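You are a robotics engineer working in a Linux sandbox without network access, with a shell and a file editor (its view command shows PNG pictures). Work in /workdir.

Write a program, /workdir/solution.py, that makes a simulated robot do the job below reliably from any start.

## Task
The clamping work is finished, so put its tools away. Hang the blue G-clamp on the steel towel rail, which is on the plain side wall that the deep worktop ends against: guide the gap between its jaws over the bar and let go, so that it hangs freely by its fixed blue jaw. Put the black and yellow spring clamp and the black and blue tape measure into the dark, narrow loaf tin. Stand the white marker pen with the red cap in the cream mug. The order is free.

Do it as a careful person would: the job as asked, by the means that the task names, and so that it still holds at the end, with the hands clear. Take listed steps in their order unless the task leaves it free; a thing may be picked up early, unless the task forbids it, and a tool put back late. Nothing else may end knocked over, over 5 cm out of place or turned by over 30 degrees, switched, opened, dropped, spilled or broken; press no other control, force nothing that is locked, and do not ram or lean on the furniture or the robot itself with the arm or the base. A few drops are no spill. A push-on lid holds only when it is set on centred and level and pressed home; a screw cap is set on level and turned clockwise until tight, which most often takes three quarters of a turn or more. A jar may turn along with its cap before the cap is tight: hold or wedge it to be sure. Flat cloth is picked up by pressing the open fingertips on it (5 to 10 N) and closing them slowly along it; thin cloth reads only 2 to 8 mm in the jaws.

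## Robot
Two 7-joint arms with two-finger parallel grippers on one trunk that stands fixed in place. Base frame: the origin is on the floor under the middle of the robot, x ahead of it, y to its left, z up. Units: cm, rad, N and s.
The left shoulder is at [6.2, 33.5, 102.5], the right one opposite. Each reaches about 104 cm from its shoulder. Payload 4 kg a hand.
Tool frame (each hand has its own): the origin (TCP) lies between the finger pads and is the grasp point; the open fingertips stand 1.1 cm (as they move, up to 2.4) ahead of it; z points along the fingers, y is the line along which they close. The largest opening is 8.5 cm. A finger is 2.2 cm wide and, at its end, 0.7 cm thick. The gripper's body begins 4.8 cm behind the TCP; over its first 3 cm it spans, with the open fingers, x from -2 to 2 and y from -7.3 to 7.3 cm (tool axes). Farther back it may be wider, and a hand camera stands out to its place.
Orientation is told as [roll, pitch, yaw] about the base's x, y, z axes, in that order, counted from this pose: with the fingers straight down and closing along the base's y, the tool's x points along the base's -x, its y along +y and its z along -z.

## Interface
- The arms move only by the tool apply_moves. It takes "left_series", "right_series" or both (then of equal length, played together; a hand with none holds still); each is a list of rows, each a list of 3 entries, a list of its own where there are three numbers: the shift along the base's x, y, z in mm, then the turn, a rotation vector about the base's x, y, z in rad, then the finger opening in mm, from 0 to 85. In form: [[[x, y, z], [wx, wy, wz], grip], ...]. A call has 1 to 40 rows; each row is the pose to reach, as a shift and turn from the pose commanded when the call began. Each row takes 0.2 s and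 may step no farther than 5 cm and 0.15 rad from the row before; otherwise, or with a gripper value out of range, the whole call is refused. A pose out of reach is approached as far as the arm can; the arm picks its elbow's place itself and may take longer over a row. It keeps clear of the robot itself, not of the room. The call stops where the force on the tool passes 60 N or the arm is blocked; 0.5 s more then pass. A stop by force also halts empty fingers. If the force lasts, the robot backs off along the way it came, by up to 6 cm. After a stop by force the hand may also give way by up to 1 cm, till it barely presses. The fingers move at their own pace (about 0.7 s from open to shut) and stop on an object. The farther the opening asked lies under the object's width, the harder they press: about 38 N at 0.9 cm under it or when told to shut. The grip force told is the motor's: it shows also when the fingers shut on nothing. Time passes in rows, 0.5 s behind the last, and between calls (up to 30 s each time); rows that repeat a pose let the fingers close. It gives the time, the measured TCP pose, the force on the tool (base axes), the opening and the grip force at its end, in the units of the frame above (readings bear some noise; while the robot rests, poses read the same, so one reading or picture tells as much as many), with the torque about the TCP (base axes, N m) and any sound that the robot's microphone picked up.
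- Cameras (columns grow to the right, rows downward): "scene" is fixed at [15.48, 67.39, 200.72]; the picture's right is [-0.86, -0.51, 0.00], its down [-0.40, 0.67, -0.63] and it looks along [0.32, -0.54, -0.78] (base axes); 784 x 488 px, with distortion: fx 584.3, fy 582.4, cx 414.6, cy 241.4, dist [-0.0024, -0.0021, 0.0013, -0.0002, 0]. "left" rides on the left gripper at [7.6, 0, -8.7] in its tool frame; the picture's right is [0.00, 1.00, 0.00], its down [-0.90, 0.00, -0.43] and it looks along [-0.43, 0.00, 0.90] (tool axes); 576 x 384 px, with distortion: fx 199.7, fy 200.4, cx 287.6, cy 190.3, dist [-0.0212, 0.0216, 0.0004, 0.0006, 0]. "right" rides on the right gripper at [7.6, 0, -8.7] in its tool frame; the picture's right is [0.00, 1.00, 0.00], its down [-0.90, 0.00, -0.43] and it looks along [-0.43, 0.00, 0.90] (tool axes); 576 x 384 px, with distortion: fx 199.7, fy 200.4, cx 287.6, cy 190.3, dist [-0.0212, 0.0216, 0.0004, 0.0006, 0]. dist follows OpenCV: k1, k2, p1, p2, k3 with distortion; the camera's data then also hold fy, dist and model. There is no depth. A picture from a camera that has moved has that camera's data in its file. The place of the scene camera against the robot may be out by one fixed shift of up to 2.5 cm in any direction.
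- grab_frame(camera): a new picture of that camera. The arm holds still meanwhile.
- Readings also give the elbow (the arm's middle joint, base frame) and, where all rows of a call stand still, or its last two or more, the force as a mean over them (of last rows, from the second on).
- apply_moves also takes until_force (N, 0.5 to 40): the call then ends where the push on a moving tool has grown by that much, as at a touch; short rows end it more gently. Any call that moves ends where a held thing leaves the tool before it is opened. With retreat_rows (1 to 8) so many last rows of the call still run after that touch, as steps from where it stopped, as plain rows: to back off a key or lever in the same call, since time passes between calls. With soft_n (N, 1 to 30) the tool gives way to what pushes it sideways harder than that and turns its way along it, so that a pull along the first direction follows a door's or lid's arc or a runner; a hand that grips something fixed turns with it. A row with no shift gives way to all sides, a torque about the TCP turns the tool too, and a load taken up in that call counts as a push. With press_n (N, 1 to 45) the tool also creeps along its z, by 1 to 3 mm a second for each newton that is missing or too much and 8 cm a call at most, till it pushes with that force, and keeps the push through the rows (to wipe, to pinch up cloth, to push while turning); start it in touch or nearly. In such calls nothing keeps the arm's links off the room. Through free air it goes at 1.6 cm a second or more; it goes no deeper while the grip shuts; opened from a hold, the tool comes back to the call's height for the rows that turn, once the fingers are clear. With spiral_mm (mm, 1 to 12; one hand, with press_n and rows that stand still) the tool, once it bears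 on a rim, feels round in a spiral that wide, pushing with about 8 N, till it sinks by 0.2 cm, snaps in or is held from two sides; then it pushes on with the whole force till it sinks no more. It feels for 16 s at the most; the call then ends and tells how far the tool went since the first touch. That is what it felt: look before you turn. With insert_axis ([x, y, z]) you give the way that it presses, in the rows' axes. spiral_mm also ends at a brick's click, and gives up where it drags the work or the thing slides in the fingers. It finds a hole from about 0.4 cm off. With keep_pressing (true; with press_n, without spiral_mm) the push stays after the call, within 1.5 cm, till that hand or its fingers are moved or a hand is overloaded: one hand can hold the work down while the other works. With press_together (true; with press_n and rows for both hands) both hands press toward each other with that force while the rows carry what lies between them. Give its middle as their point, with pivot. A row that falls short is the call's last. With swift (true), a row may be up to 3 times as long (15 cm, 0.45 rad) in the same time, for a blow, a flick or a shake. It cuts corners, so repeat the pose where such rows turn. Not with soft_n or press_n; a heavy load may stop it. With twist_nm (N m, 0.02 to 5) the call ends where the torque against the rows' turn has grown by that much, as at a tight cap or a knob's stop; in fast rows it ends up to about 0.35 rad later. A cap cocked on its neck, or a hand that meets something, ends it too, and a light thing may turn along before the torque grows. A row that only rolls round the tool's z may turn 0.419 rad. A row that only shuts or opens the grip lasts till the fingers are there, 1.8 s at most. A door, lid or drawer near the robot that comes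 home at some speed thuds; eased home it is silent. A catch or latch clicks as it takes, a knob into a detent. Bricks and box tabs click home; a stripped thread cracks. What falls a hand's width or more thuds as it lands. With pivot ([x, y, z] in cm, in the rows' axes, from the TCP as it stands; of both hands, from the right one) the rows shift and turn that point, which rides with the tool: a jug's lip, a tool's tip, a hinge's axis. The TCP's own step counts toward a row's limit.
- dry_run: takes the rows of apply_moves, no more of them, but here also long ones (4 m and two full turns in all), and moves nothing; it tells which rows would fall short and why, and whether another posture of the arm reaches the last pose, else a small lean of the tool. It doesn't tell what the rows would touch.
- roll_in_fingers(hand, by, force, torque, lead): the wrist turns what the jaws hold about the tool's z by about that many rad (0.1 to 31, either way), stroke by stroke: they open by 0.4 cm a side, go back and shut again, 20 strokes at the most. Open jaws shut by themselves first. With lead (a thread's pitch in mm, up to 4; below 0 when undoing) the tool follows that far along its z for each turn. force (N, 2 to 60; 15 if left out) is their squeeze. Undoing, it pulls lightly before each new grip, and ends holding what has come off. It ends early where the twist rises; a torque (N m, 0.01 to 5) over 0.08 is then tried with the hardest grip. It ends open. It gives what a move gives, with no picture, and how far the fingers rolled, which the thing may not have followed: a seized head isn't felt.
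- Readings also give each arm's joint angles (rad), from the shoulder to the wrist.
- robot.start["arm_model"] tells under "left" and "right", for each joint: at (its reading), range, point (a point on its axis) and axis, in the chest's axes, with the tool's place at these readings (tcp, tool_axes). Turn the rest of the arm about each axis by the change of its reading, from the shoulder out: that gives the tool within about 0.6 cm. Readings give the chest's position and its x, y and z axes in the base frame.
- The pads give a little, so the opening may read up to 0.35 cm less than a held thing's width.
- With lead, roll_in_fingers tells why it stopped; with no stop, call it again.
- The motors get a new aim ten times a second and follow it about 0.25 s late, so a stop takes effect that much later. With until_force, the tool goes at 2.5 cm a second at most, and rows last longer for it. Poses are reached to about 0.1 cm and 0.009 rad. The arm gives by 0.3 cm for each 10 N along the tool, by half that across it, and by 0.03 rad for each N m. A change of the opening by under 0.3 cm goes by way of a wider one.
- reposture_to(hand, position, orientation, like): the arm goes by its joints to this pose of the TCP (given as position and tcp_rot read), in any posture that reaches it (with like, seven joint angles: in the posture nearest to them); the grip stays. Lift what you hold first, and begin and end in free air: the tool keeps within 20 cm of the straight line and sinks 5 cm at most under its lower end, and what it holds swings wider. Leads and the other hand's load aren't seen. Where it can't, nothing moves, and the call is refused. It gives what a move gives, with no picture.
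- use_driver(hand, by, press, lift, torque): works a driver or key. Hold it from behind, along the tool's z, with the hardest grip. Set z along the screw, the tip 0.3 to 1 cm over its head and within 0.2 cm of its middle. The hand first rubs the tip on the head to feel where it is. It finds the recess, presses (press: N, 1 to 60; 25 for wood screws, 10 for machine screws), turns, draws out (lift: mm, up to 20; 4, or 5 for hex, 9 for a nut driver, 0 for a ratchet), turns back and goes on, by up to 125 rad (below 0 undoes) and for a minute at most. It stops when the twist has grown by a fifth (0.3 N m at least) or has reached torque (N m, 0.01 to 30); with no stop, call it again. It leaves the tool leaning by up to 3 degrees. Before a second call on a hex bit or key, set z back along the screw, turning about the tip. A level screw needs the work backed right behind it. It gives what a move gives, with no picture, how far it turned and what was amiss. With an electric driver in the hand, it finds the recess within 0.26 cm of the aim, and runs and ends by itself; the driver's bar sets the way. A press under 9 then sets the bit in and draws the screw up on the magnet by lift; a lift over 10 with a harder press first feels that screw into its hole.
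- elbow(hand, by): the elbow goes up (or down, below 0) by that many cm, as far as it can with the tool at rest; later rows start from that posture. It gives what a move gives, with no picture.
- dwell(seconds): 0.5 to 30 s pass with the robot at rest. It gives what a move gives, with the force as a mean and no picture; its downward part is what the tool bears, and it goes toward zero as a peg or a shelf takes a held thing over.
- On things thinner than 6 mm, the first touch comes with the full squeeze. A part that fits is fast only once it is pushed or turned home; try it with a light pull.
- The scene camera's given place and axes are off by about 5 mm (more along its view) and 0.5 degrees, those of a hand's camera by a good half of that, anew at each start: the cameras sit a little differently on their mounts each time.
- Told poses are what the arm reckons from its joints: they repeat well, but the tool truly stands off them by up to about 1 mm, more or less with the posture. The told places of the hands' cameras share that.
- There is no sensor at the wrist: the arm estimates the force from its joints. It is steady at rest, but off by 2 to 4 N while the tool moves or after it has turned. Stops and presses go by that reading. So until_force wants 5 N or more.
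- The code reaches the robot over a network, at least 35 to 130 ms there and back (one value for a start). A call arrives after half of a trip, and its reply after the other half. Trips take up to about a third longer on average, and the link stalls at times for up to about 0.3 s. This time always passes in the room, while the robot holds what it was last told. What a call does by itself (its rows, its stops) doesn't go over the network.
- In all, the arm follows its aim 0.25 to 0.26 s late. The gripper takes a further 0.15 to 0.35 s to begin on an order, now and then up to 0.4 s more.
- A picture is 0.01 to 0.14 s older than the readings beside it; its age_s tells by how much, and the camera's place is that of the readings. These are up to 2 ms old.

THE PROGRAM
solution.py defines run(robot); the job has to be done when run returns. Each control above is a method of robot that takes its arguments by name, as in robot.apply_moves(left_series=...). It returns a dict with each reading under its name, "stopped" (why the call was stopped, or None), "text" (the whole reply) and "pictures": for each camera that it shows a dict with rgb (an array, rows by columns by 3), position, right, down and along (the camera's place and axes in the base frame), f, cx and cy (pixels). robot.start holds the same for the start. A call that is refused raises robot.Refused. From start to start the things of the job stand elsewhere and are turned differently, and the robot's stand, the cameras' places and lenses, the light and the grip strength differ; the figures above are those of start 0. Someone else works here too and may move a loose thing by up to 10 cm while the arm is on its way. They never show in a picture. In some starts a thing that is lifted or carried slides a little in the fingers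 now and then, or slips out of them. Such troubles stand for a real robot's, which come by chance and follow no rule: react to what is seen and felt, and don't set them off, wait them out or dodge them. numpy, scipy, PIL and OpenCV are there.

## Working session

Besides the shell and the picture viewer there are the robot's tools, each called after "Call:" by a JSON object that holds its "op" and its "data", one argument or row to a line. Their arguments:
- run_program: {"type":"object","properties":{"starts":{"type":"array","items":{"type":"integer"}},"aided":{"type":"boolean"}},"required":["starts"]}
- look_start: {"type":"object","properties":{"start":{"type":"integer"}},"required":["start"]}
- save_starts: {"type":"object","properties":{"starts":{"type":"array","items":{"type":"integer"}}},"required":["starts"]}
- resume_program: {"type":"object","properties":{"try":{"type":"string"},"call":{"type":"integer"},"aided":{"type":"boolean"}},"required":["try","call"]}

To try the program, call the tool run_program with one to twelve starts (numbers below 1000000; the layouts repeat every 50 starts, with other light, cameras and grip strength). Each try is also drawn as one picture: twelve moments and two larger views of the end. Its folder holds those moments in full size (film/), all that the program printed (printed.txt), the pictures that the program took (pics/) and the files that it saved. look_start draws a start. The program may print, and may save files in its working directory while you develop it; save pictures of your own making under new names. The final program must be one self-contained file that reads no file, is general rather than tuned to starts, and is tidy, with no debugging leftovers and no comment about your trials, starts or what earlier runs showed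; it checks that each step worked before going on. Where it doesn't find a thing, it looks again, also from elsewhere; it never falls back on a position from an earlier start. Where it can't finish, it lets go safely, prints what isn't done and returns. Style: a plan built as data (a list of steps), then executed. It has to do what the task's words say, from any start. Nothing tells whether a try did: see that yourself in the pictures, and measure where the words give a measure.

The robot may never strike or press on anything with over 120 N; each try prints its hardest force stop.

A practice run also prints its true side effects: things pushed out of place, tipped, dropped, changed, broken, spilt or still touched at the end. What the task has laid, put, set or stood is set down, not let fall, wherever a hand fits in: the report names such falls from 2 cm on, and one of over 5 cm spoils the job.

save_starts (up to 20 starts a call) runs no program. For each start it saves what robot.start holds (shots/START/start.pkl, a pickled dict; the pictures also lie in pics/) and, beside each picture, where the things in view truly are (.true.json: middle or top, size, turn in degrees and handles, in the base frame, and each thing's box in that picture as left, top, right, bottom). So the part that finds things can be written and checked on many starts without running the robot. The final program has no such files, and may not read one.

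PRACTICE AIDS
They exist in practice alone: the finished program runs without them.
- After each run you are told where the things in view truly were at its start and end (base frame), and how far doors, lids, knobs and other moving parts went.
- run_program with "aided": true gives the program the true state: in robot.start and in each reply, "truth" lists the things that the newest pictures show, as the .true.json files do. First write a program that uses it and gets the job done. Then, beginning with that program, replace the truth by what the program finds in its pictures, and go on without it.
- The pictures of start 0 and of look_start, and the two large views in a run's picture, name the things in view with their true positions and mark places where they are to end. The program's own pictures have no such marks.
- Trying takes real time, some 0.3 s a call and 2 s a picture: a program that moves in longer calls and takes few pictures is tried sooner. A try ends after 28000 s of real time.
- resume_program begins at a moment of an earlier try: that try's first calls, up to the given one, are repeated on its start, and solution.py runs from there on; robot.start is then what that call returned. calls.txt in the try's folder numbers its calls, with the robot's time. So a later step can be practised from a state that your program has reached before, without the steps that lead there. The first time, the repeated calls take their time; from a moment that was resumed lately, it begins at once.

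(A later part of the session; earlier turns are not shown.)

```bash
cd /workdir && cat src/c_shapes.py src/f_rig.py src/g_scene.py
```

```text
# ------------------------------------------------------ the things' shapes

@dataclass
class Part:
    """A convex piece of a thing, with the names of the telling colours that it shows."""
    colour: str
    corners: np.ndarray
    box: Box


def rod(colour, start, end, width, height=None):
    """A straight piece: round if no height is given, else a bar with blunt edges."""
    start, end = np.array(start, float), np.array(end, float)
    along = unit(end - start)
    across = unit(np.cross(Z, along)) if abs(along[2]) < 0.99 else Y
    pose = shift((start + end) / 2)
    pose[:3, :3] = np.stack([along, across, np.cross(along, across)], axis=1)
    half = np.array([np.linalg.norm(end - start), width, height or width]) / 2
    angles = np.linspace(0, 2 * np.pi, 16 if width > 4 else 8, endpoint=False) + np.pi / 8
    ring = np.stack([np.cos(angles), np.sin(angles)], axis=1)
    ring = ring / np.abs(ring).max(axis=1, keepdims=True) if height or width <= 4 else ring
    corners = np.vstack([np.c_[np.full(len(ring), side), ring] for side in (-1, 1)]) * half
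    return Part(colour, carry(pose, corners), Box(pose, half, round=height is None))


def rods(colour, line, width, height):
    """Bars along a polyline in the plane z = 0, lapping a little so that bends stay closed."""
    line = np.c_[line, np.zeros(len(line))]
    return [rod(colour, a - 0.2 * unit(b - a), b + 0.2 * unit(b - a), width, height) for a, b in zip(line, line[1:])]


def block(colour, corners):
    corners = np.array(corners, float)
    low, high = corners.min(axis=0), corners.max(axis=0)
    return Part(colour, corners, Box(shift((low + high) / 2), (high - low) / 2))


@dataclass
class Site:
    """Where a thing can be pinched; bite is how far the fingertips should reach past the point."""
    point: tuple
    closing: tuple
    width: float
    bite: float
    cost: float = 0.0


@dataclass
class Shape:
    """A thing's parts, the colour to seek it by, the attitudes it can rest in and its pinch sites."""
    parts: list
    key: str
    rests: list
    sites: list = field(default_factory=list)
    walls: list = field(default_factory=list)
    weight: float = 1.0
    balance: tuple = (0, 0, 0)
    symmetric: bool = False

    def __post_init__(self):
        self.corners = np.vstack([part.corners for part in self.parts])
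        self.spans = np.cumsum([0] + [len(part.corners) for part in self.parts])
        self.middles = np.array([part.box.pose[:3, 3] for part in self.parts])
        self.colours = sorted({colour for part in self.parts for colour in part.colour.split()})
        self.paints = [[float(colour in part.colour.split()) for colour in self.colours] for part in self.parts]
        self.centre = (self.corners.min(axis=0) + self.corners.max(axis=0)) / 2
        self.radius = np.linalg.norm(self.corners - self.centre, axis=1).max()
        points = np.vstack([self.corners, self.middles] + [(part.corners + middle) / 2 for part, middle in zip(self.parts, self.middles)])
        spread = np.unique(np.round(points / 2.2), axis=0, return_index=True)[1]
        self.balls = np.c_[points[spread], np.full(len(spread), 0.8)]

    def solids(self, pose):
        return [box.at(pose) for box in self.walls or [part.box for part in self.parts]]


def displacement(shape, start, end):
    """How far the farthest-moved corner of a thing goes between two poses."""
    ends = [end, end @ turn(Z, np.pi)] if shape.symmetric else [end]
    return min(np.linalg.norm(carry(each, shape.corners) - carry(start, shape.corners), axis=1).max() for each in ends)


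def g_clamp_shape():
    """x runs from the screw's handle to the fixed jaw, y from the jaws to the spine."""
    line = [(-3.6, -1.2), (-3.6, 1.1), (-2.85, 3.0), (-0.95, 3.75), (6.2, 3.75), (8.1, 3.0), (8.85, 1.1), (8.85, -2.0)]
    parts = rods("blue", line, 2.2, 1.5) + [
        rod("blue", (7.6, -2.3, 0), (8.7, -2.3, 0), 2.2), rod("blue", (-4.8, -2.3, 0), (-2.5, -2.3, 0), 2.4),
        rod("steel", (-9.7, -2.3, 0), (-4.8, -2.3, 0), 1.2), rod("steel", (-2.5, -2.3, 0), (1.9, -2.3, 0), 1.2),
        rod("steel", (1.9, -2.3, 0), (2.8, -2.3, 0), 2.2), rod("steel", (-9.1, -5.0, 0), (-9.1, 1.0, 0), 0.6)]
    across_all = [Site((x, 0.98, 0), Y, 7.7, 1.8) for x in (-0.7, -0.2, 0.4)]
    on_spine = [Site((x, 3.75, 0), Y, 2.2, 1.5, 1.5) for x in (1.1, 2.4, 3.6, 4.6)]
    sites = across_all + on_spine + [Site((-3.6, 0.1, 0), X, 2.3, 1.5, 1.5)]
    return Shape(parts, "blue", [shift(0, 0, 1.05) @ turn(X, roll) for roll in (-0.1, np.pi + 0.1)], sites, weight=7.0, balance=(1.0, 0.5, 0))


def spring_clamp_shape():
    """x runs from the handles to the jaws."""
    parts = [rod("yellow", (5.5, 0, 0), (7.55, 0, 0), 1.45, 2.0), rod("", (0.6, 0, -1.1), (0.6, 0, 1.1), 1.4)]
    for side in (-1, 1):
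        parts += rods("dark", np.array([(-3.4, 3.0), (0, 2.2), (4.2, 2.0), (6.0, 1.2)]) * [1, side], 1.45, 1.9)
        parts += [rod("yellow", (-7.7, 3.9 * side, 0), (-3.1, 3.6 * side, 0), 1.15, 2.1),
                  rod("dark", (-6.3, 3.35 * side, 0), (-3.4, 2.7 * side, 0), 0.7, 1.7)]
    sites = [Site((x, side * y, 0), unit((0.23 * side, 1, 0)), 1.5, 1.1, cost)
             for side in (-1, 1) for x, y, cost in ((-2.1, 2.7, 0.0), (-5.2, 3.5, 0.4))]
    return Shape(parts, "yellow", [shift(0, 0, 1.25)], sites + [Site((1, 0, 0), Y, 5.95, 1.1, 0.3)])


def tape_shape():
    """It stands on its flat side; y is the axis of its spool."""
    arc = np.linspace(0, np.pi, 9)
    outline = list(zip(3.3 * np.cos(arc) - 0.1, 3.2 * np.sin(arc) + 0.1)) + [(-3.4, -3.2), (3.3, -3.2)]
    parts = [block("dark", [(x, y, z) for x, z in outline for y in (-1.5, 1.5)]),
             rod("blue", (-0.2, -1.7, 0.1), (-0.2, -1.5, 0.1), 5.2), rod("blue", (-0.2, 1.5, 0.1), (-0.2, 1.7, 0.1), 5.2),
             rod("blue", (1.3, 0, 3.2), (2.6, 0, 2.4), 1.5, 0.6),
             rod("", (-2.1, -1.8, 0.1), (1.7, -1.8, 0.1), 0.1, 2.3), rod("", (-1.2, 1.9, 0.4), (0.8, 1.9, 0.4), 0.1, 4.4)]
    lying = [shift(0, 0, 1.7) @ turn(X, side * np.pi / 2) for side in (-1, 1)]
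    sites = [Site((0, 0, 0.8), Y, 3.5, 1.7), Site((0, 0, -0.8), X, 6.6, 1.2, 0.8), Site((0, 0, 0), Z, 6.5, 1.2, 0.8)]
    return Shape(parts, "blue", [shift(0, 0, 3.3)] + lying, sites, weight=2.0)


def marker_shape():
    """x runs from the foot to the cap."""
    parts = [rod("red", (1.9, 0, 0), (6.6, 0, 0), 1.7), rod("red red-dot", (-6.75, 0, 0), (-6.1, 0, 0), 1.4)]
    parts += [rod("white", (x, 0, 0), (x + 2.6, 0, 0), 1.6) for x in (-6.1, -3.5, -0.9)]
    sites = [Site((x, 0, 0), Y, 1.8, 1.0, cost) for x, cost in ((4.6, 0.0), (3.6, 0.1), (-4.6, 0.2))]
    return Shape(parts, "red", [shift(0, 0, 0.9)], sites, weight=0.3)


def tin_shape():
    """x runs along the tin; the origin is on the worktop."""
    def outline(x, y, z):
        return [(sx * (x - a), sy * (y - b), z) for sx in (-1, 1) for sy in (-1, 1) for a, b in ((0, 1), (0.3, 0.3), (1, 0))]

    parts = [block("dark", outline(10.7, 4.8, 0) + outline(12.35, 6.4, 6.9)), block("dark hollow", outline(11.6, 5.65, 7))]
    walls = [Box(shift(0, 0, -0.8), (11, 5, 0.2))]
    for yaw, out, half in ((0, 11.6, 6.4), (1, 5.65, 12.35), (2, 11.6, 6.4), (3, 5.65, 12.35)):
        side = turn(Z, yaw * np.pi / 2)
        walls += [Box(side @ shift(out - 0.4, 0, 3.5) @ turn(Y, 0.16), (0.15, half, 3.5)),
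                  Box(side @ shift(out + 0.38, 0, 6.7), (0.38, half, 0.3))]
    return Shape(parts, "dark", [np.eye(4)], walls=walls, symmetric=True)


def mug_shape():
    """x points to the handle; the origin is on the worktop."""
    handle = [(3.8, 0, 8.0), (6.3, 0, 7.9), (7.2, 0, 6.2), (6.3, 0, 3.6), (3.8, 0, 2.4)]
    parts = [rod("cream", (0, 0, 0.2), (0, 0, 9.5), 7.8), rod("cream shaded", (0, 0, 9.4), (0, 0, 9.5), 6.8)]
    return Shape(parts + [rod("cream", a, b, 1.4, 0.9) for a, b in zip(handle, handle[1:])], "cream", [np.eye(4)])


G_CLAMP, SPRING_CLAMP, TAPE, MARKER, TIN, MUG = (
    "G-clamp", "spring clamp", "tape measure", "marker pen", "loaf tin", "mug")
SHAPES = {G_CLAMP: g_clamp_shape(), SPRING_CLAMP: spring_clamp_shape(), TAPE: tape_shape(),
          MARKER: marker_shape(), TIN: tin_shape(), MUG: mug_shape()}


# ------------------------------------------------------ working the robot

@dataclass
class Load:
    """A thing in a hand, and its pose in the tool's frame."""
    name: str
    pose: np.ndarray


class Dropped(Setback):
    def __init__(self, name, pose):
        super().__init__(f"the {name} left the fingers")
        self.name, self.pose = name, pose


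class Rig:
    """The robot's controls and readings, in poses and centimetres."""

    def __init__(self, robot):
        self.robot, self.readings = robot, dict(robot.start)
        chest = np.array(robot.start["chest position"], float)
        self.arms = {hand: Arm(robot.start["arm_model"][hand], chest) for hand in HANDS}
        self.grips = {hand: WIDE_OPEN for hand in HANDS}
        self.loads = {}
        self.scene_shift = np.zeros(3)

    def tool(self, hand):
        pose = shift(self.readings[f"{hand}_position"])
        pose[:3, :3] = Rotation.from_euler("xyz", self.readings[f"{hand}_tcp_rot"]).as_matrix()
        return pose @ FINGERS_DOWN

    def joints(self, hand):
        return np.array(self.readings[f"{hand}_joint angles"], float)

    def opening(self, hand):
        return float(np.clip(self.readings[f"{hand}_gripper_width"], 0, WIDE_OPEN))

    def force(self, hand):
        return np.array(self.readings[f"{hand}_ft_force"], float)

    def held(self, hand):
        return self.tool(hand) @ self.loads[hand].pose

    def burden(self, hand):
        """Balls around a hand and what it holds, in the tool's frame."""
        load = self.loads.get(hand)
        held = [carry_balls(load.pose, SHAPES[load.name].balls)] if load else []
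        return np.vstack([hand_balls(self.opening(hand))] + held)

    def cluster(self, hand):
        """The room that an arm takes up, with its hand and load."""
        return Cluster(np.vstack([self.arms[hand].balls(self.joints(hand)), carry_balls(self.tool(hand), self.burden(hand))]))

    def look(self, camera, masking_loads=False):
        """A new picture, in which the robot, and if wished what it holds, is marked as blocking the view."""
        data = dict(self.robot.grab_frame(camera=camera)["pictures"][camera])
        if camera == "scene":
            data["position"] = data["position"] + self.scene_shift
        balls = [self.arms[hand].balls(self.joints(hand)) for hand in HANDS]
        balls += [carry_balls(self.tool(hand), hand_outline(self.opening(hand))) for hand in HANDS]
        if masking_loads:
            balls += [carry_balls(self.held(hand), SHAPES[load.name].balls + [0, 0, 0, 0.7]) for hand, load in self.loads.items()]
        return Picture(data, np.vstack(balls))

    def _call(self, control, **arguments):
        """Uses a control and tells whether it was stopped; notices a load that is gone."""
        try:
            reply = getattr(self.robot, control)(**arguments)
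        except self.robot.Refused as refusal:
            raise Refusal(f"the robot refused a move ({refusal})") from refusal
        self.readings.update(reply)
        if reply["stopped"] and self.loads:
            self.readings.update(self.robot.dwell(seconds=0.8))
        for hand, load in list(self.loads.items()):
            if self.opening(hand) < 0.6:
                pose = self.held(hand)
                del self.loads[hand]
                raise Dropped(load.name, pose)
        return bool(reply["stopped"])

    def set_grip(self, hand, opening):
        if opening != self.grips[hand]:
            self.grips[hand] = opening
            self._call("apply_moves", **{f"{hand}_series": [[[0, 0, 0], [0, 0, 0], 10 * opening]] * 2})

    def slide(self, hand, poses, step=2.0, touch=None):
        """Moves in straight lines through the poses and tells whether a touch of so many newtons ended it."""
        start = self.tool(hand)
        way = np.concatenate([between(a, b, step, 0.08) for a, b in zip([start, *poses], poses)])
        offsets, vectors = twist(start, way)
        rows = [[(10 * offset).tolist(), vector.tolist(), 10 * self.grips[hand]] for offset, vector in zip(offsets, vectors)]
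        stopped = self._call("apply_moves", **{f"{hand}_series": rows}, **({"until_force": touch} if touch else {}))
        if not (stopped and touch):
            self._expect(hand, poses[-1])
        return stopped

    def swing(self, hand, postures, end):
        """Goes by the joints through the postures, in pieces short enough to keep to the checked way."""
        arm, way = self.arms[hand], []
        for a, b in zip(postures, postures[1:]):
            distance = apart(*arm.chain(np.array([a, b]))[2])[0]
            way += list(np.linspace(a, b, 2 + int(max(abs(b - a).max() / 1.0, distance / 30)))[1:])
        while way:
            origin, posture = self.tool(hand), self.joints(hand)
            pose = arm.chain(way[0])[2] if way[1:] else end
            try:
                if self._reposture(hand, pose, way[0]):
                    self._reposture(hand, origin, posture)
                    raise Setback(f"the {hand} arm was stopped on its way and went back")
            except Refusal:
                if abs(way[0] - posture).max() > 0.15:
                    way.insert(0, (posture + way[0]) / 2)
                    continue
                self.slide(hand, [pose])
            self._expect(hand, pose)
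            del way[0]

    def _reposture(self, hand, pose, posture):
        m = pose @ FINGERS_DOWN
        angles = [np.arctan2(m[2, 1], m[2, 2]), np.arctan2(-m[2, 0], np.hypot(m[0, 0], m[1, 0])), yaw_of(m)]
        return self._call("reposture_to", hand=hand, position=pose[:3, 3].tolist(),
                          orientation=[float(angle) for angle in angles], like=posture.tolist())

    def _expect(self, hand, pose):
        distance, angle = apart(self.tool(hand), pose)
        if distance > 1.2 or angle > 0.1:
            raise Setback(f"the {hand} hand ended {distance:.1f} cm and {angle:.2f} rad off its aim")


# ------------------------------------- what is where, and where it shall go

SPARE_PLACE = "worktop"
TIN_FLOOR, MUG_FLOOR, MUG_RIM = 0.4, 0.7, 9.5
SEAT = np.array([7.0, 1.0, 0])
GAP_MIDDLE = 5.3


@dataclass
class Goals:
    """Ways for a held thing, four poses each, that end where it is let go; and what each costs."""
    ways: np.ndarray
    costs: np.ndarray


def lowered(poses, costs, heights):
    return Goals(shift(np.array(heights)[:, None] * Z) @ poses[:, None], costs)


class Scene:
    """What is believed about the room. Poses are those of the things that no hand holds."""

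    def __init__(self):
        self.poses, self.homes, self.last_seen, self.spare_places = {}, {}, {}, {}
        self.rail = self.bench = None

    def others(self, name):
        return [(SHAPES[each], pose) for each, pose in self.poses.items() if each != name]

    def move(self, name, pose):
        """Notes where a thing rests; what has been put into it goes along."""
        old = self.poses.get(name, pose)
        if SHAPES[name].symmetric and old[:3, 0] @ pose[:3, 0] < 0:
            pose = pose @ turn(Z, np.pi)
        for each in [each for each, home in self.homes.items() if home == name]:
            self.poses[each] = pose @ inverse(old) @ self.poses[each]
        self.poses[name] = self.last_seen[name] = pose

    def forget(self, name):
        self.poses.pop(name, None)
        self.homes.pop(name, None)

    def solids(self, but=None):
        return [solid for shape, pose in self.others(but) for solid in shape.solids(pose)]

    def set_rail(self, rail):
        """Also sets the bench's frame: on the worktop, level with the foremost thing, x to the back."""
        self.rail = rail
        depths = carry(inverse(rail), np.array([pose[:3, 3] for pose in self.last_seen.values()] or [80 * X]))[:, 0]
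        foremost = depths[abs(depths).argmin()]
        self.bench = rail @ shift(foremost, 0, WORKTOP - rail[2, 3]) @ turn(Z, 0 if foremost > 0 else np.pi)

    def fittings(self):
        """The wall and the rail."""
        if self.rail is None:
            return []
        parts = [rod("", (-RAIL_HALF, 0, 0), (RAIL_HALF, 0, 0), 2 * RAIL_RADIUS)]
        parts += [rod("", (x, RAIL_RADIUS, 0), (x, -RAIL_DEPTH, 0), 2.4 * RAIL_RADIUS) for x in (-RAIL_HALF, RAIL_HALF)]
        return [box.at(self.rail) for box in [Box(shift(0, -RAIL_DEPTH - 50, 0), (300, 50, 300))] + [part.box for part in parts]]

    def room(self):
        """All that is fixed, with a rising allowance for whatever stands at the back of the worktop."""
        solids = TRUNK + self.fittings() + [Box(shift(0, 0, WORKTOP - 50), (300, 300, 50)), Box(shift(-75, 0, 100), (50, 300, 200))]
        if self.bench is not None:
            solids += [Box(self.bench @ shift(74, 0, 0), (50, 300, 5)),
                       Box(self.bench @ shift(27, 0, 5) @ turn(Y, -np.pi / 4) @ shift(0, 0, -50), (300, 300, 50))]
        return solids

    def no_fly(self):
        """The layer over the worktop in which loose things may stand."""
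        if self.bench is None:
            return Box(shift(0, 0, WORKTOP), (300, 300, 10.5))
        return Box(self.bench @ shift(90, 0, 0), (100, 300, 10.5))

    def exposure(self, poses):
        """How badly a thing would fall from each pose, from 0 low over the worktop to 1 high up or over the floor."""
        bench = shift(45, 0, WORKTOP) if self.bench is None else self.bench
        depth, _, height = np.moveaxis((inverse(bench) @ poses)[..., :3, 3], -1, 0)
        return np.maximum(ramp(depth, 1, -4), ramp(height, 30, 50))

    def landmarks(self, name):
        """Points that a camera should take in to see a thing or the rail."""
        if name == RAIL:
            return carry(self.rail, RAIL_LINE[::2])
        corners = SHAPES[name].corners
        return carry(self.poses[name], corners[::len(corners) // 14 | 1])

    def goals(self, name, home):
        return {RAIL: self._on_rail, TIN: self._in_tin, MUG: self._in_mug, SPARE_PLACE: self._on_worktop}[home](name)

    def settled_poses(self, name, home):
        """Poses in which a thing may have come to rest on the rail or in the mug."""
        if home == RAIL:
            along, skew, seat = combinations(np.arange(-18, 18.1, 0.75), np.radians(np.arange(-50, 51, 20)), [-1.5, 0, 1])
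            hooks = SEAT + seat[:, None] * Y
            swing = np.arctan2(*(hooks - SHAPES[name].balance)[:, 1::-1].T)
            return self.rail @ shift(along[:, None] * X) @ turn(Z, skew) @ turn(Y, -np.pi / 2) @ turn(Z, -swing) @ shift(-hooks)
        yaw, lean = combinations(np.radians(np.arange(0, 360, 15)), np.radians([8, 16, 23, 30]))
        rim = shift(self.poses[MUG][:3, 3]) @ turn(Z, yaw) @ shift(2.5, 0, MUG_RIM) @ turn(Y, lean - np.pi / 2)
        return rim @ shift((6.7 - (MUG_RIM - MUG_FLOOR) / np.cos(lean))[:, None] * X)

    def _on_rail(self, name):
        """The gap between the jaws passes level over the bar, and then the fixed jaw comes down on it."""
        along, skew, tip, lean = combinations([-15, -11, -6, 0, 6, 11, 15], np.radians([-35, -25, -12, 0, 12, 25, 35]),
                                              np.radians([-4, 4, 14]), np.radians([-20, -10, 0, 10, 20]))
        seats = SEAT - (1 / np.cos(skew) - 1)[:, None] * 1.2 * Y
        seated = shift(along[:, None] * X) @ turn(Y, lean) @ turn(X, tip) @ turn(Z, skew) @ turn(Y, -np.pi / 2) @ shift(-seats)
        lift = SEAT[0] - GAP_MIDDLE
        offsets = np.array([(0, 10.5, lift), (0, 7, lift), (0, 0, lift), (0, 0, 0)])
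        ways = self.rail @ shift(along[:, None, None] * X) @ turn(X, tip)[:, None] @ shift(offsets) @ turn(X, -tip)[:, None]
        costs = (along / 18) ** 2 + 2 * skew ** 2 + 6 * skew ** 4 + 3 * abs(tip - 0.07) + 2 * abs(lean) + 6 * lean ** 2
        return Goals(ways @ shift(-along[:, None, None] * X) @ seated[:, None], costs)

    def _in_mug(self, name):
        """The pen goes in cap up, foot first."""
        leans = np.radians([-20, -10, 0, 10, 20])
        yaw, a, b = combinations(np.radians(np.arange(0, 360, 15)), leans[1:-1], leans)
        poses = turn(Z, yaw) @ turn(X, a) @ turn(Y, b - np.pi / 2) @ shift(2.3 * X)
        poses[:, 2, 3] += MUG_FLOOR - carry(poses, SHAPES[name].corners)[..., 2].min(axis=1)
        return lowered(shift(self.poses[MUG][:3, 3]) @ poses, 1.5 * abs(a) + 6 * b ** 2, [12, MUG_RIM, 4, 0])

    def _tilted(self, shape, yaws):
        """The resting attitudes with the tilts that a far reach calls for, and their resting heights."""
        rest, yaw, a, b = combinations(range(len(shape.rests)), yaws, np.radians(np.arange(-36, 37, 9)), np.radians(np.arange(-24, 25, 12)))
        attitudes = np.array(shape.rests)[rest]
        heights = attitudes[:, 2, 3].copy()
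        attitudes[:, 2, 3] = 0
        return turn(X, a) @ turn(Y, b) @ turn(Z, yaw) @ attitudes, heights, 0.8 * np.hypot(a, b)

    def _on_worktop(self, name):
        shape = SHAPES[name]
        poses, heights, costs = self._tilted(shape, np.radians(np.arange(0, 360, 30)))
        poses[:, 2, 3] = -carry(poses, shape.corners)[..., 2].min(axis=1)
        costs = costs + 0.6 * (poses[:, 2, 3] - heights)
        index, x, y = combinations(np.argsort(costs)[:300], [-4, 0, 4], [-4, 0, 4])
        poses = shift(*self.spare_places[name][:2, 3], WORKTOP) @ shift(np.c_[x, y, 0 * x]) @ poses[index]
        free = clearance(poses, shape.balls, self.solids(name)) > 0.5
        return lowered(poses[free], (costs[index] + 0.15 * np.hypot(x, y))[free], [12, 5, 2.5, 0])

    def _tin_relief(self, scale):
        """Heights of the tin's floor, walls and contents on a grid about its middle."""
        x, y = np.meshgrid(np.arange(-20 * scale, 20 * scale) / scale, np.arange(-20 * scale, 20 * scale) / scale)
        relief = (TIN_FLOOR + 6.2 * np.maximum(np.maximum(abs(x) - 10.5, abs(y) - 4.6), 0)).astype(np.float32)
        for name in [name for name, home in self.homes.items() if home == TIN]:
            for part in SHAPES[name].parts:
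                corners, layer = carry(inverse(self.poses[TIN]) @ self.poses[name], part.corners), np.zeros_like(relief)
                cv2.fillConvexPoly(layer, cv2.convexHull(((corners[:, :2] + 20) * scale).astype(np.int32)), corners[:, 2].max())
                relief = np.maximum(relief, layer)
        return relief

    def _in_tin(self, name, scale=5):
        """The thing is lowered onto the relief; low, roomy places near an end of the tin cost least."""
        shape, relief = SHAPES[name], self._tin_relief(scale)
        attitudes, heights, tilts = self._tilted(shape, np.arange(4) * np.pi / 2)
        x, y = combinations(np.arange(-8.8, 8.9, 0.8), np.arange(-2.4, 2.5, 0.6))
        widened = cv2.dilate(relief, np.ones((7, 7)))
        poses, costs = [], []
        for attitude, height, tilt in zip(attitudes, heights, tilts):
            points = carry(attitude, shape.corners)
            columns, rows = (np.round((points[:, i] + offset[:, None] + 20) * scale).astype(int) for i, offset in enumerate((x, y)))
            z, roomy_z = ((levels[rows, columns] - points[:, 2]).max(axis=1) for levels in (relief, widened))
            drop = z - TIN_FLOOR - height
            cost = tilt + 0.5 * drop + 0.15 * (roomy_z - z) + 0.15 * np.maximum(10.3 - abs(x) - abs(points[:, 0]).max(), 0)
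            for i in np.argsort(cost)[:40]:
                for above in (0, 1, 2):
                    if drop[i] + above < 4 and cost[i] < 4:
                        poses.append(shift(x[i], y[i], z[i] + above) @ attitude)
                        costs.append(cost[i] + 0.9 * above)
        return lowered(self.poses[TIN] @ np.reshape(poses, (-1, 4, 4)), np.array(costs), [12, 5, 2.5, 0])
```

```bash
cd /workdir && cat src/h_planner.py
```

```text
# ------------------------------------------------------------------ planning

PARKED = np.array([0, -0.25, 0, 1.25, 0, 1.85, 1.6])
PLAY = 2.0
HANDOVER_COST = 2.5
EASY_SQUEEZE = 13.0


def opening_for(width):
    """How far the fingers open to take or release something so wide."""
    return np.minimum(width + PLAY, WIDE_OPEN)


@dataclass
class Grasps:
    """Tool poses in a thing's frame, with the width that each pinches."""
    tools: np.ndarray
    widths: np.ndarray
    costs: np.ndarray

    def __getitem__(self, index):
        return Grasps(self.tools[index], self.widths[index], self.costs[index])

    @property
    def openings(self):
        return opening_for(self.widths)

    def strain(self, shape, poses):
        """Cost of the squeeze that keeps the thing from turning in each grasp; the poses broadcast against the grasps.

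        Flat pads resist a turn in the thing's own plane far better than one out of it.
        """
        pads = self.tools[:, :3, 3] + (fingertip(self.widths) - 1.2)[:, None] * self.tools[:, :3, 2]
        x, y, _ = (shape.balance - pads).T * shape.weight / EASY_SQUEEZE
        up = np.moveaxis(poses[..., 2, :3], -1, 0)
        return (x * x + y * y) * up[2] ** 2 + (0.3 * (x * up[1] - y * up[0])) ** 2

    def pull(self, shape, poses):
        """Cost of the share of the thing's weight that draws it out toward the fingertips."""
        down = -(poses[..., 2, :3] * self.tools[:, :3, 2]).sum(axis=-1)
        return shape.weight * np.maximum(down - 0.3, 0)


def site_grasps(shape):
    """Every approach to every site that keeps the open hand off the thing, with each one's bite."""
    angle, flip = combinations(np.radians(np.arange(0, 360, 12)), [0, np.pi])
    rows = []
    for site in shape.sites:
        frame = facing(site.point, Z if abs(site.closing[2]) < 0.5 else X, site.closing) @ turn(Z, -np.pi / 2)
        tools = frame @ turn(Y, angle) @ turn(Z, flip) @ shift(0, 0, site.bite - fingertip(site.width))
        balls = np.vstack([finger_balls(opening_for(site.width)), HAND_BODY])
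        free = clearance(tools[:, None] @ shift(-np.arange(0, 6, 0.7)[:, None] * Z), balls, shape.solids(np.eye(4))).min(axis=1)
        rows += [(tool, site.width, site.cost + 0.5 * max(0.6 - room, 0), site.bite) for tool, room in zip(tools, free) if room > 0.15]
    tools, widths, costs, bites = map(np.array, zip(*rows))
    return Grasps(tools, widths, costs), bites


def hand_gaps(first, second):
    """Clearance between two hands on one thing, for each pair of their grasps."""
    a, b = ([carry_balls(tool, hand_balls(opening)) for tool, opening in zip(each.tools, each.openings)] for each in (first, second))
    starts, b = np.cumsum([0] + [len(balls) for balls in b[:-1]]), np.vstack(b)
    return np.array([np.minimum.reduceat(Cluster(balls).distance(b[:, :3]) - b[:, 3], starts) for balls in a])


def cheapest_path(nodes, costs, true_cost):
    """The nodes on the cheapest way from the first to the second; only edges that come into question are worked out."""
    checked = set()
    for _ in range(1500):
        before, path = dijkstra(costs, indices=0, return_predecessors=True)[1], [1]
        while path[0] > 0:
            path.insert(0, before[path[0]])
        if path[0] < 0:
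            break
        unchecked = sorted(set(zip(path, path[1:])) - checked, key=min)
        if not unchecked:
            return nodes[path]
        a, b = unchecked[0]
        costs[a, b] = costs[b, a] = true_cost(nodes[a], nodes[b])
        checked |= {(a, b), (b, a)}
    return None


@dataclass
class Stroke:
    """Straight moves of one hand through its key poses, begun in a given posture."""
    hand: str
    keys: np.ndarray
    posture: np.ndarray
    width: float
    cost: float = 0.0
    index: int = 0

    @property
    def opening(self):
        return opening_for(self.width)


@dataclass
class Options:
    """Many possible strokes: their costs so far, the widths that they pinch, and a way to get their key poses."""
    costs: np.ndarray
    widths: np.ndarray
    keys: callable


class Planner:
    """Chooses grasps, places, viewpoints and ways that the arms can reach without touching anything."""

    def __init__(self, rig, scene):
        self.rig, self.scene = rig, scene
        self.random = np.random.default_rng(0)
        self.site_grasps = {name: site_grasps(shape) for name, shape in SHAPES.items() if shape.sites}
        self.onward, self.tried_holds = {}, []
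        self.waypoints = {hand: PARKED[None] for hand in HANDS}
        self.parked = {hand: Stroke(hand, arm.chain(PARKED[None])[2], PARKED, WIDE_OPEN) for hand, arm in rig.arms.items()}

    def _usual_room(self, hand):
        """The room as it is while the other arm is parked."""
        return self.scene.room() + [Cluster(self.sweep(self.parked[other(hand)]) + [0, 0, 0, 3])]

    def _present_room(self, hand):
        return self.scene.room() + [Cluster(self.rig.cluster(other(hand)).balls + [0, 0, 0, 3])]

    def _mount(self, hand):
        return Box(shift(self.rig.arms[hand].shoulder - 10 * Z), (7, 7, 18))

    def _postures(self, hand, keys, solids):
        """For each series of tool poses, the cost of the best way to hold the arm, and its first posture."""
        arm = self.rig.arms[hand]
        q = arm.postures(keys.reshape(-1, 4, 4)).reshape(keys.shape[:2] + (-1, 7))
        links = arm.links(arm.chain(q[:, :, :len(arm.SWIVELS)])[0])
        room = np.tile(gap(links, arm.RADII, solids, care=8.0).min(axis=1), 4)
        margin = arm.margin(q).min(axis=1)
        jump = abs(np.diff(q, axis=1)).max(axis=(1, 3), initial=0)
        change = abs(q[:, 0] - self.rig.joints(hand))
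        costs = (0.3 * np.tile(arm.SWIVELS, 4) ** 2 + 0.4 * np.sqrt(change.max(axis=-1)) + 0.03 * change.sum(axis=-1)
                 + 2 * np.maximum(0.45 - margin, 0) + 0.1 * (8 - room) + 0.3 * jump)
        costs[(margin < 0.12) | (room < 2) | (jump > 1.0)] = np.inf
        best = costs.argmin(axis=1)
        return costs.min(axis=1), q[np.arange(len(q)), 0, best]

    def _rate(self, hand, options, solids, groups=None, room=None):
        """Total costs and postures of the options, worked out until each group's best is known."""
        arm, room = self.rig.arms[hand], room or self._usual_room(hand)
        groups = np.zeros(len(options.costs), int) if groups is None else groups
        waiting = np.argsort(options.costs)[:np.isfinite(options.costs).sum()]
        best, totals, postures = np.full(groups.max(initial=0) + 1, np.inf), np.full(len(groups), np.inf), {}
        for _ in range(60):
            batch, waiting = waiting[:250], waiting[250:]
            if not len(batch):
                break
            keys = options.keys(batch)
            steps = keys[:, :-1, None] + np.diff(keys, axis=1)[:, :, None] * np.arange(3)[:, None, None] / 3
            steps = np.concatenate([steps.reshape(len(keys), -1, 4, 4), keys[:, -1:]], axis=1)
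            free = np.where(arm.slack(arm.wrists(keys)).min(axis=1) > 1.2, 1.5, -1.0)
            for balls, against, spare, chosen in [(HAND_BODY, room + solids + [self._mount(hand)], 0.7, True)] + [
                    (finger_balls(opening_for(width)), self.scene.fittings() + solids, 0.0, options.widths[batch] == width)
                    for width in np.unique(options.widths[batch])]:
                chosen = chosen & (free > 0.2)
                free[chosen] = np.minimum(free[chosen], clearance(steps[chosen], balls, against, 2.2).min(axis=1) - spare)
            batch, keys, free = (each[free > 0.2] for each in (batch, keys, free))
            if len(batch):
                costs, q = self._postures(hand, keys, room + solids)
                totals[batch] = options.costs[batch] + costs + 0.6 * (1.5 - free) ** 2
                postures.update(zip(batch, q))
                np.minimum.at(best, groups[batch], totals[batch])
                waiting = waiting[options.costs[waiting] + 0.5 < best[groups[waiting]]]
        return totals, postures

    def _traced(self, hand, keys, q, solids):
        """The exact first posture, if the arm can follow the keys from it."""
        arm = self.rig.arms[hand]
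        q, reached = arm.follow(q, keys[0], rounds=8)
        way = [q]
        for pose in [pose for a, b in zip(keys, keys[1:]) for pose in between(a, b, 3.0, 0.15)]:
            q, arrived = arm.follow(q, pose)
            way.append(q)
            reached &= arrived
        places, _, poses = arm.chain(np.array(way))
        room = min(gap(arm.links(places), arm.RADII, solids).min(), arm.own_gap(places, poses, self.rig.burden(hand)).min())
        return way[0] if reached and arm.margin(np.array(way)).min() > 0.06 and room > 1 else None

    def _strokes(self, hand, options, totals, postures, room=None):
        """The rated options that bear a close check, best first."""
        for index in np.argsort(totals)[:min(25, np.isfinite(totals).sum())]:
            keys = options.keys(np.array([index]))[0]
            posture = self._traced(hand, keys, postures[index], room or self._usual_room(hand))
            if posture is not None:
                yield Stroke(hand, keys, posture, options.widths[index], totals[index], index)

    def _best(self, hand, options, solids, room):
        """The best of the options to which the arm has a way from where it is."""
        strokes = self._strokes(hand, options, *self._rate(hand, options, solids, room=room), room)
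        return next((stroke for stroke in islice(strokes, 4) if self.route(hand, stroke.posture, rounds=1) is not None), None)

    def _pinches(self, name):
        """Grasps from above with the fingertips just off the worktop: their tool poses, and how each holds the thing."""
        grasps, bites = self.site_grasps[name]
        tools = self.scene.poses[name] @ grasps.tools
        index, roll = combinations(np.flatnonzero((tools[:, 2, 2] < -0.55) & (abs(tools[:, 2, 1]) < 0.3)), np.radians(np.arange(-24, 25, 6)))
        grasps, tools = grasps[index], tools[index]
        points = tools[:, :3, 3] + (fingertip(grasps.widths) - bites[index])[:, None] * tools[:, :3, 2]
        faces = points[:, 2] + np.outer([-0.5, 0.5], grasps.widths * tools[:, 2, 1])
        tools = about(points, (roll - np.arcsin(tools[:, 2, 1]))[:, None] * unit(np.cross(tools[:, :3, 1], Z))) @ tools
        lowest = np.minimum(*[tools[:, 2, 3] + fingertip(opening) * tools[:, 2, 2] - 1.1 * abs(tools[:, 2, 0])
                              - (opening / 2 + 0.7) * abs(tools[:, 2, 1]) for opening in (grasps.widths, grasps.openings)])
        back = np.maximum(WORKTOP + 0.08 - lowest, 0) / -tools[:, 2, 2]
        tools, grasps.tools = (each @ shift(-back[:, None] * Z) for each in (tools, grasps.tools))
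        tips = tools[:, 2, 3] + fingertip(grasps.widths) * tools[:, 2, 2] + np.outer([-0.5, 0.5], grasps.widths * tools[:, 2, 1])
        bites = (faces - tips).min(axis=0) + 0.6 * abs(tools[:, 2, 0])
        grasps.costs += (2 * np.maximum(0.7 - bites, 0) ** 2 + (1 + 0.5 * SHAPES[name].weight) * abs(roll) + 0.5 * (1 + tools[:, 2, 2])
                         + sum(apart(grasps.tools, inverse(hold))[1] < 0.5 for each, hold in self.tried_holds if each == name))
        return tools[bites > -0.3], grasps[bites > -0.3]

    def _pick_options(self, hand, name):
        """Strokes that pinch and lift a thing. Where its weight would twist it, it is first reared up on its far end."""
        pose, shape, arm = self.scene.poses[name], SHAPES[name], self.rig.arms[hand]
        tools, holds = self._pinches(name)
        index, rear = combinations(np.arange(len(tools)), np.radians([0, 40, 65]))
        useful = (rear == 0) | (holds.strain(shape, pose)[index] > 1.2)
        tools, holds, rear = tools[index[useful]], holds[index[useful]], rear[useful]
        pads = tools[:, :3, 3] + tools[:, :3, 2]
        axes = unit(np.cross(Z, carry(pose, np.array([shape.balance]))[0] - pads))
        motions = np.stack([about(pads, share * rear[:, None] * axes) for share in (0, 1 / 3, 2 / 3, 1)], axis=1)
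        sunk = WORKTOP - carry(motions @ pose, shape.corners[::3])[..., 2].min(axis=-1)
        rising = shift((sunk - sunk[:, :1])[..., None] * Z) @ motions @ tools[:, None]
        keys = np.stack([arm.eased(shift(12 * Z) @ tools), tools @ shift(-5 * Z), *np.moveaxis(rising, 1, 0),
                         shift(3 * Z) @ rising[:, -1], arm.eased(shift(12 * Z) @ rising[:, -1])], axis=1)
        holds.costs += holds.strain(shape, motions[:, -1] @ pose) + 0.8 * rear
        return Options(holds.costs, holds.widths, lambda batch: keys[batch]), holds

    def _risk(self, name, grasps, poses):
        """Cost of the chance that a thing turns in the fingers, or slides out where it would fall badly."""
        return grasps.strain(SHAPES[name], poses) + 1.3 * self.scene.exposure(poses) * grasps.pull(SHAPES[name], poses)

    def _place_options(self, hand, name, goals, grasps):
        """Every goal with every grasp: the way in, and then the hand drawn back."""
        arm, count = self.rig.arms[hand], len(grasps.costs)
        costs = goals.costs[:, None] + grasps.costs + self._risk(name, grasps, goals.ways[:, -1:])
        costs[clearance(goals.ways[:, 0], SHAPES[name].balls, [self._mount(each) for each in HANDS]) < 1.5] = np.inf
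        for key in (1, -1):
            costs[arm.slack(carry(goals.ways[:, key], arm.wrists(grasps.tools))) < 1.2] = np.inf
        costs[carry(goals.ways[:, -1], arm.wrists(grasps.tools))[..., 2] < WORKTOP + 8] = np.inf

        def keys(batch):
            tools = goals.ways[batch // count] @ grasps.tools[batch % count, None]
            tools[:, 0] = arm.eased(tools[:, 0])
            return np.concatenate([tools, tools[:, [-1, 0]] @ shift(-5 * Z)], axis=1)

        return Options(costs.ravel(), np.tile(grasps.widths, len(goals.costs)), keys)

    def _direct_costs(self, hand, name, goals, grasps, each=True):
        """What it costs to bring the thing home in each grasp, or in the most promising ones."""
        groups = np.tile(np.arange(len(grasps.costs)), len(goals.costs))
        options = self._place_options(hand, name, goals, grasps)
        totals = self._rate(hand, options, self.scene.solids(name), groups * each)[0]
        return totals.reshape(-1, len(grasps.costs)).min(axis=0, initial=np.inf)

    def _passing_costs(self, name, grasps, onward):
        """What it costs to pass the thing from each grasp to each site grasp of the other hand, and go on."""
        gaps = hand_gaps(grasps, self.site_grasps[name][0])
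        return np.where(gaps > 0.8, HANDOVER_COST + 0.5 * np.maximum(3 - gaps, 0) + onward, np.inf)

    def _onward_costs(self, hand, name, home):
        """What it costs a hand to bring the thing home from each site grasp, with one more handover at most."""
        if (name, home) not in self.onward:
            grasps, goals = self.site_grasps[name][0], self.scene.goals(name, home)
            direct = {each: self._direct_costs(each, name, goals, grasps) for each in HANDS}
            self.onward[name, home] = {each: np.minimum(
                direct[each], grasps.costs + self._passing_costs(name, grasps, direct[other(each)]).min(axis=1)) for each in HANDS}
        return self.onward[name, home][hand]

    def pick(self, name, home, hands=HANDS):
        """The best stroke to pick a thing up for its way home, and how the thing will then sit in the tool."""
        goals, solids, rated, found = self.scene.goals(name, home), self.scene.solids(name), [], []
        self.onward.clear()
        for hand in hands:
            options, holds = self._pick_options(hand, name)
            holds.costs, postures = self._rate(hand, options, solids, np.arange(len(holds.costs)))
            rated.append((hand, options, holds, postures, np.argsort(holds.costs)[:min(120, np.isfinite(holds.costs).sum())]))
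        for passing in (False, True):
            for hand, options, holds, postures, good in [each for each in rated if len(each[-1])]:
                totals = np.full(len(holds.costs), np.inf)
                if passing:
                    onward = self._onward_costs(other(hand), name, home)
                    totals[good] = holds.costs[good] + self._passing_costs(name, holds[good], onward).min(axis=1)
                else:
                    totals[good] = self._direct_costs(hand, name, goals, holds[good], each=False)
                stroke = next(self._strokes(hand, options, totals, postures), None)
                if stroke:
                    found.append((stroke, inverse(holds.tools[stroke.index])))
            if any(stroke.cost < 2 * HANDOVER_COST for stroke, _ in found):
                break
        if not found:
            raise Setback(f"no grasp of the {name} leads to the {home}")
        return min(found, key=lambda each: each[0].cost)

    def still_clear(self, stroke, name):
        """Whether a stroke still keeps the hand off everything but the named thing."""
        way = np.concatenate([between(a, b, 1.0, 0.1) for a, b in zip(stroke.keys, stroke.keys[1:])])
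        balls = np.vstack([finger_balls(stroke.opening), HAND_BODY])
        return clearance(way, balls, self.scene.solids(name) + self.scene.fittings()).min() > 0

    def _present_grasp(self, hand):
        return Grasps(inverse(self.rig.loads[hand].pose)[None], np.array([self.rig.opening(hand)]), np.zeros(1))

    def place(self, hand, home):
        """The best stroke that brings what the hand holds home, if there is one."""
        name = self.rig.loads[hand].name
        options = self._place_options(hand, name, self.scene.goals(name, home), self._present_grasp(hand))
        return self._best(hand, options, self.scene.solids(name), self._present_room(hand))

    def handover(self, giver, home, limit=np.inf):
        """Strokes of giver and taker, and the thing's pose in the taker's tool, if that costs under the limit."""
        name, taker, grasp = self.rig.loads[giver].name, other(giver), self._present_grasp(giver)
        grasps = self.site_grasps[name][0]
        costs = self._passing_costs(name, grasp, self._onward_costs(taker, name, home))[0]
        room = self.scene.room() + [self.scene.no_fly()]
        for index in np.argsort(costs)[:min(6, (costs < limit).sum())]:
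            places = self.random.uniform([36, -25, 113], [80, 25, 128], (9000, 3))
            poses = shift(places) @ spin(Rotation.random(len(places), self.random).as_rotvec())
            pair = Grasps(np.array([grasp.tools[0], grasps.tools[index]]), np.array([grasp.widths[0], grasps.widths[index]]), None)
            totals = self._risk(name, pair, poses[:, None]).sum(axis=1) + self.scene.exposure(poses)
            keys = {giver: poses[:, None] @ pair.tools[0] @ shift(np.array([[0], [-8]]) * Z),
                    taker: poses[:, None] @ pair.tools[1] @ shift(np.array([[-8], [0]]) * Z)}
            for hand, arm in self.rig.arms.items():
                wrists = arm.wrists(keys[hand])
                totals += 0.06 * np.maximum(15 - wrists[:, 0, 1] * np.sign(arm.shoulder[1]), 0)
                totals[(arm.slack(wrists).min(axis=1) < 4) | (wrists[:, 0, 2] < WORKTOP + 20)] = np.inf
            totals[clearance(poses, SHAPES[name].balls, room) < 4] = np.inf
            chosen, postures = np.argsort(totals)[:min(200, np.isfinite(totals).sum())], {}
            for hand in HANDS:
                if len(chosen):
                    costs_of_hand, postures[hand] = self._postures(hand, keys[hand][chosen], room)
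                    totals[chosen] += costs_of_hand
            for i in np.argsort(totals[chosen])[:min(20, np.isfinite(totals[chosen]).sum())]:
                strokes = []
                for hand, width in zip((giver, taker), pair.widths):
                    beside = Cluster(self.rig.arms[other(hand)].balls(postures[other(hand)][i]) + [0, 0, 0, 4])
                    series = keys[hand][chosen[i]]
                    posture = self._traced(hand, series, postures[hand][i], room + [beside])
                    if posture is not None and clearance(series, hand_balls(opening_for(width)), room + [beside]).min() > 2:
                        strokes.append(Stroke(hand, series, posture, width))
                if len(strokes) == 2:
                    return strokes[0], strokes[1], inverse(pair.tools[1])
        return None

    def sweep(self, stroke):
        """Balls around all that an arm passes through in a stroke."""
        arm, q, balls = self.rig.arms[stroke.hand], stroke.posture, []
        for key in stroke.keys:
            q = arm.follow(q, key, rounds=8)[0]
            balls += [arm.balls(q), carry_balls(key, hand_balls(stroke.opening))]
        return np.vstack(balls)

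    def viewpoint(self, hand, points, distance, direction, beside=None, count=5000):
        """A pose from which the hand's camera sees the points, from about the given distance and direction.

        beside is a stroke that the other arm is about to make.
        """
        arm, middle, burden = self.rig.arms[hand], points.mean(axis=0), self.rig.burden(hand)
        wanted = unit(unit(direction) + self.random.normal(size=(count, 3)) * self.random.uniform(0, 0.7, (count, 1)))
        reach = self.random.uniform(0.9, 1.3, count) + self.random.exponential(0.15, count)
        cameras = facing(middle + wanted * distance * reach[:, None], -wanted, self.random.normal(size=(count, 3)))
        cameras = cameras @ spin(self.random.uniform([-0.55, -0.4, 0], [0.05, 0.4, 0], (count, 3)))
        tools = cameras @ inverse(CAMERA_IN_TOOL)
        rival = self.sweep(beside) if beside else self.rig.cluster(other(hand)).balls
        rays = unit(carry(inverse(cameras), points))
        seen = (abs(rays[..., 0]) < 1.25 * rays[..., 2]) & (abs(rays[..., 1]) < 0.85 * rays[..., 2])
        seen &= ~hidden(CAMERA_IN_TOOL[None, :3, 3], carry(inverse(tools), points), burden)
        seen &= ~hidden(cameras[:, :3, 3], points[None], rival[::2])
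        askew = np.arccos(np.clip(wanted @ unit(direction), -1, 1))
        costs = 4 * (1 - seen.mean(axis=1)) + 1.5 * askew + 1.5 * reach
        solids, room = self.scene.solids() + [self.scene.no_fly()], self._present_room(hand) + [Cluster(rival + [0, 0, 0, 7])]
        costs[(seen.mean(axis=1) < 0.5) | (arm.slack(arm.wrists(tools)) < 3)] = np.inf
        fair = np.flatnonzero(np.isfinite(costs))
        costs[fair[clearance(tools[fair], burden, room + solids) < 3]] = np.inf
        options = Options(costs, np.full(count, self.rig.opening(hand)), lambda batch: tools[batch, None])
        return self._best(hand, options, solids, room)

    def _hazard(self, hand, q):
        """How far each posture puts the load at risk; that counts most where it would fall badly."""
        load = self.rig.loads.get(hand)
        if not load:
            return np.zeros(q.shape[:-1])
        shape, grasp, poses = SHAPES[load.name], self._present_grasp(hand), self.rig.arms[hand].chain(q)[2] @ load.pose
        overtaxed = np.maximum(grasp.strain(shape, poses) - 1, 0)
        return overtaxed + 10 * self.scene.exposure(poses) * (overtaxed + grasp.pull(shape, poses))

    def route(self, hand, goal, rounds=3):
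        """Postures from the present one to the goal, between which the joints can go straight, if there are any."""
        arm, start, burden = self.rig.arms[hand], self.rig.joints(hand), self.rig.burden(hand)
        solids = self.scene.room() + self.scene.solids() + [self.rig.cluster(other(hand))]

        def room(q):
            places, _, poses = arm.chain(q)
            return np.min([gap(arm.links(places), arm.RADII, solids) - 1, arm.own_gap(places, poses, burden),
                           clearance(poses, burden, solids + [self.scene.no_fly(), self._mount(hand)])], axis=0)

        ends = np.array([start, goal])
        tight = room(ends)[:, None] - 0.3

        def effort(a, b):
            """The length of a straight piece, weighted by its hazard; zero if it is blocked."""
            way = np.linspace(a, b, 3 + int(abs(b - a).sum() / 0.08))
            passable = (room(way) > np.minimum((tight + 8 * cdist(ends, way, "chebyshev")).min(axis=0), 3.0)).all()
            return passable * (np.linalg.norm(b - a) * (1 + self._hazard(hand, way).mean()) + 0.3)

        if 0 < effort(start, goal) < np.linalg.norm(goal - start) + 0.5:
            return ends
        for _ in range(rounds):
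            samples = np.vstack([self.waypoints[hand], self._postures_near(hand, start, goal)])
            samples = samples[(arm.margin(samples) > 0.15) & (room(samples) > 3.2)]
            nodes = np.vstack([ends, samples[np.argsort(self._hazard(hand, samples) // 3, kind="stable")[:170]]])
            hazards = sum(self._hazard(hand, nodes + share * (nodes[:, None] - nodes)) for share in (0.1, 0.3, 0.5)) / 8
            path = cheapest_path(nodes, cdist(nodes, nodes) * (1 + hazards + hazards.T) + 0.3, effort)
            if path is not None:
                self.waypoints[hand] = np.vstack([path[1:-1], self.waypoints[hand][:25]])
                return path
        return None

    def _postures_near(self, hand, start, goal, count=900):
        """Random postures about the straight way between two, drawn toward the open air or to just above the start."""
        arm = self.rig.arms[hand]
        samples = start + (goal - start) * self.random.uniform(-0.4, 1.4, (count, 1)).clip(0, 1)
        samples += self.random.normal(size=samples.shape) * self.random.uniform(0, 0.9, (count, 1)) ** 2
        poses = arm.chain(samples)[2]
        open_air = self.random.normal(arm.shoulder * [1, 0.6, 1] + [35, 0, 35], 14, (count, 3))
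        poses[:, :3, 3] += self.random.uniform(0, 1, (count, 1)) * (open_air - poses[:, :3, 3])
        poses[::4, :3, 3] = self.random.normal(arm.chain(start)[2][:3, 3] + 9 * Z, 4, (count // 4, 3))
        return arm.follow(samples, poses)[0]
```

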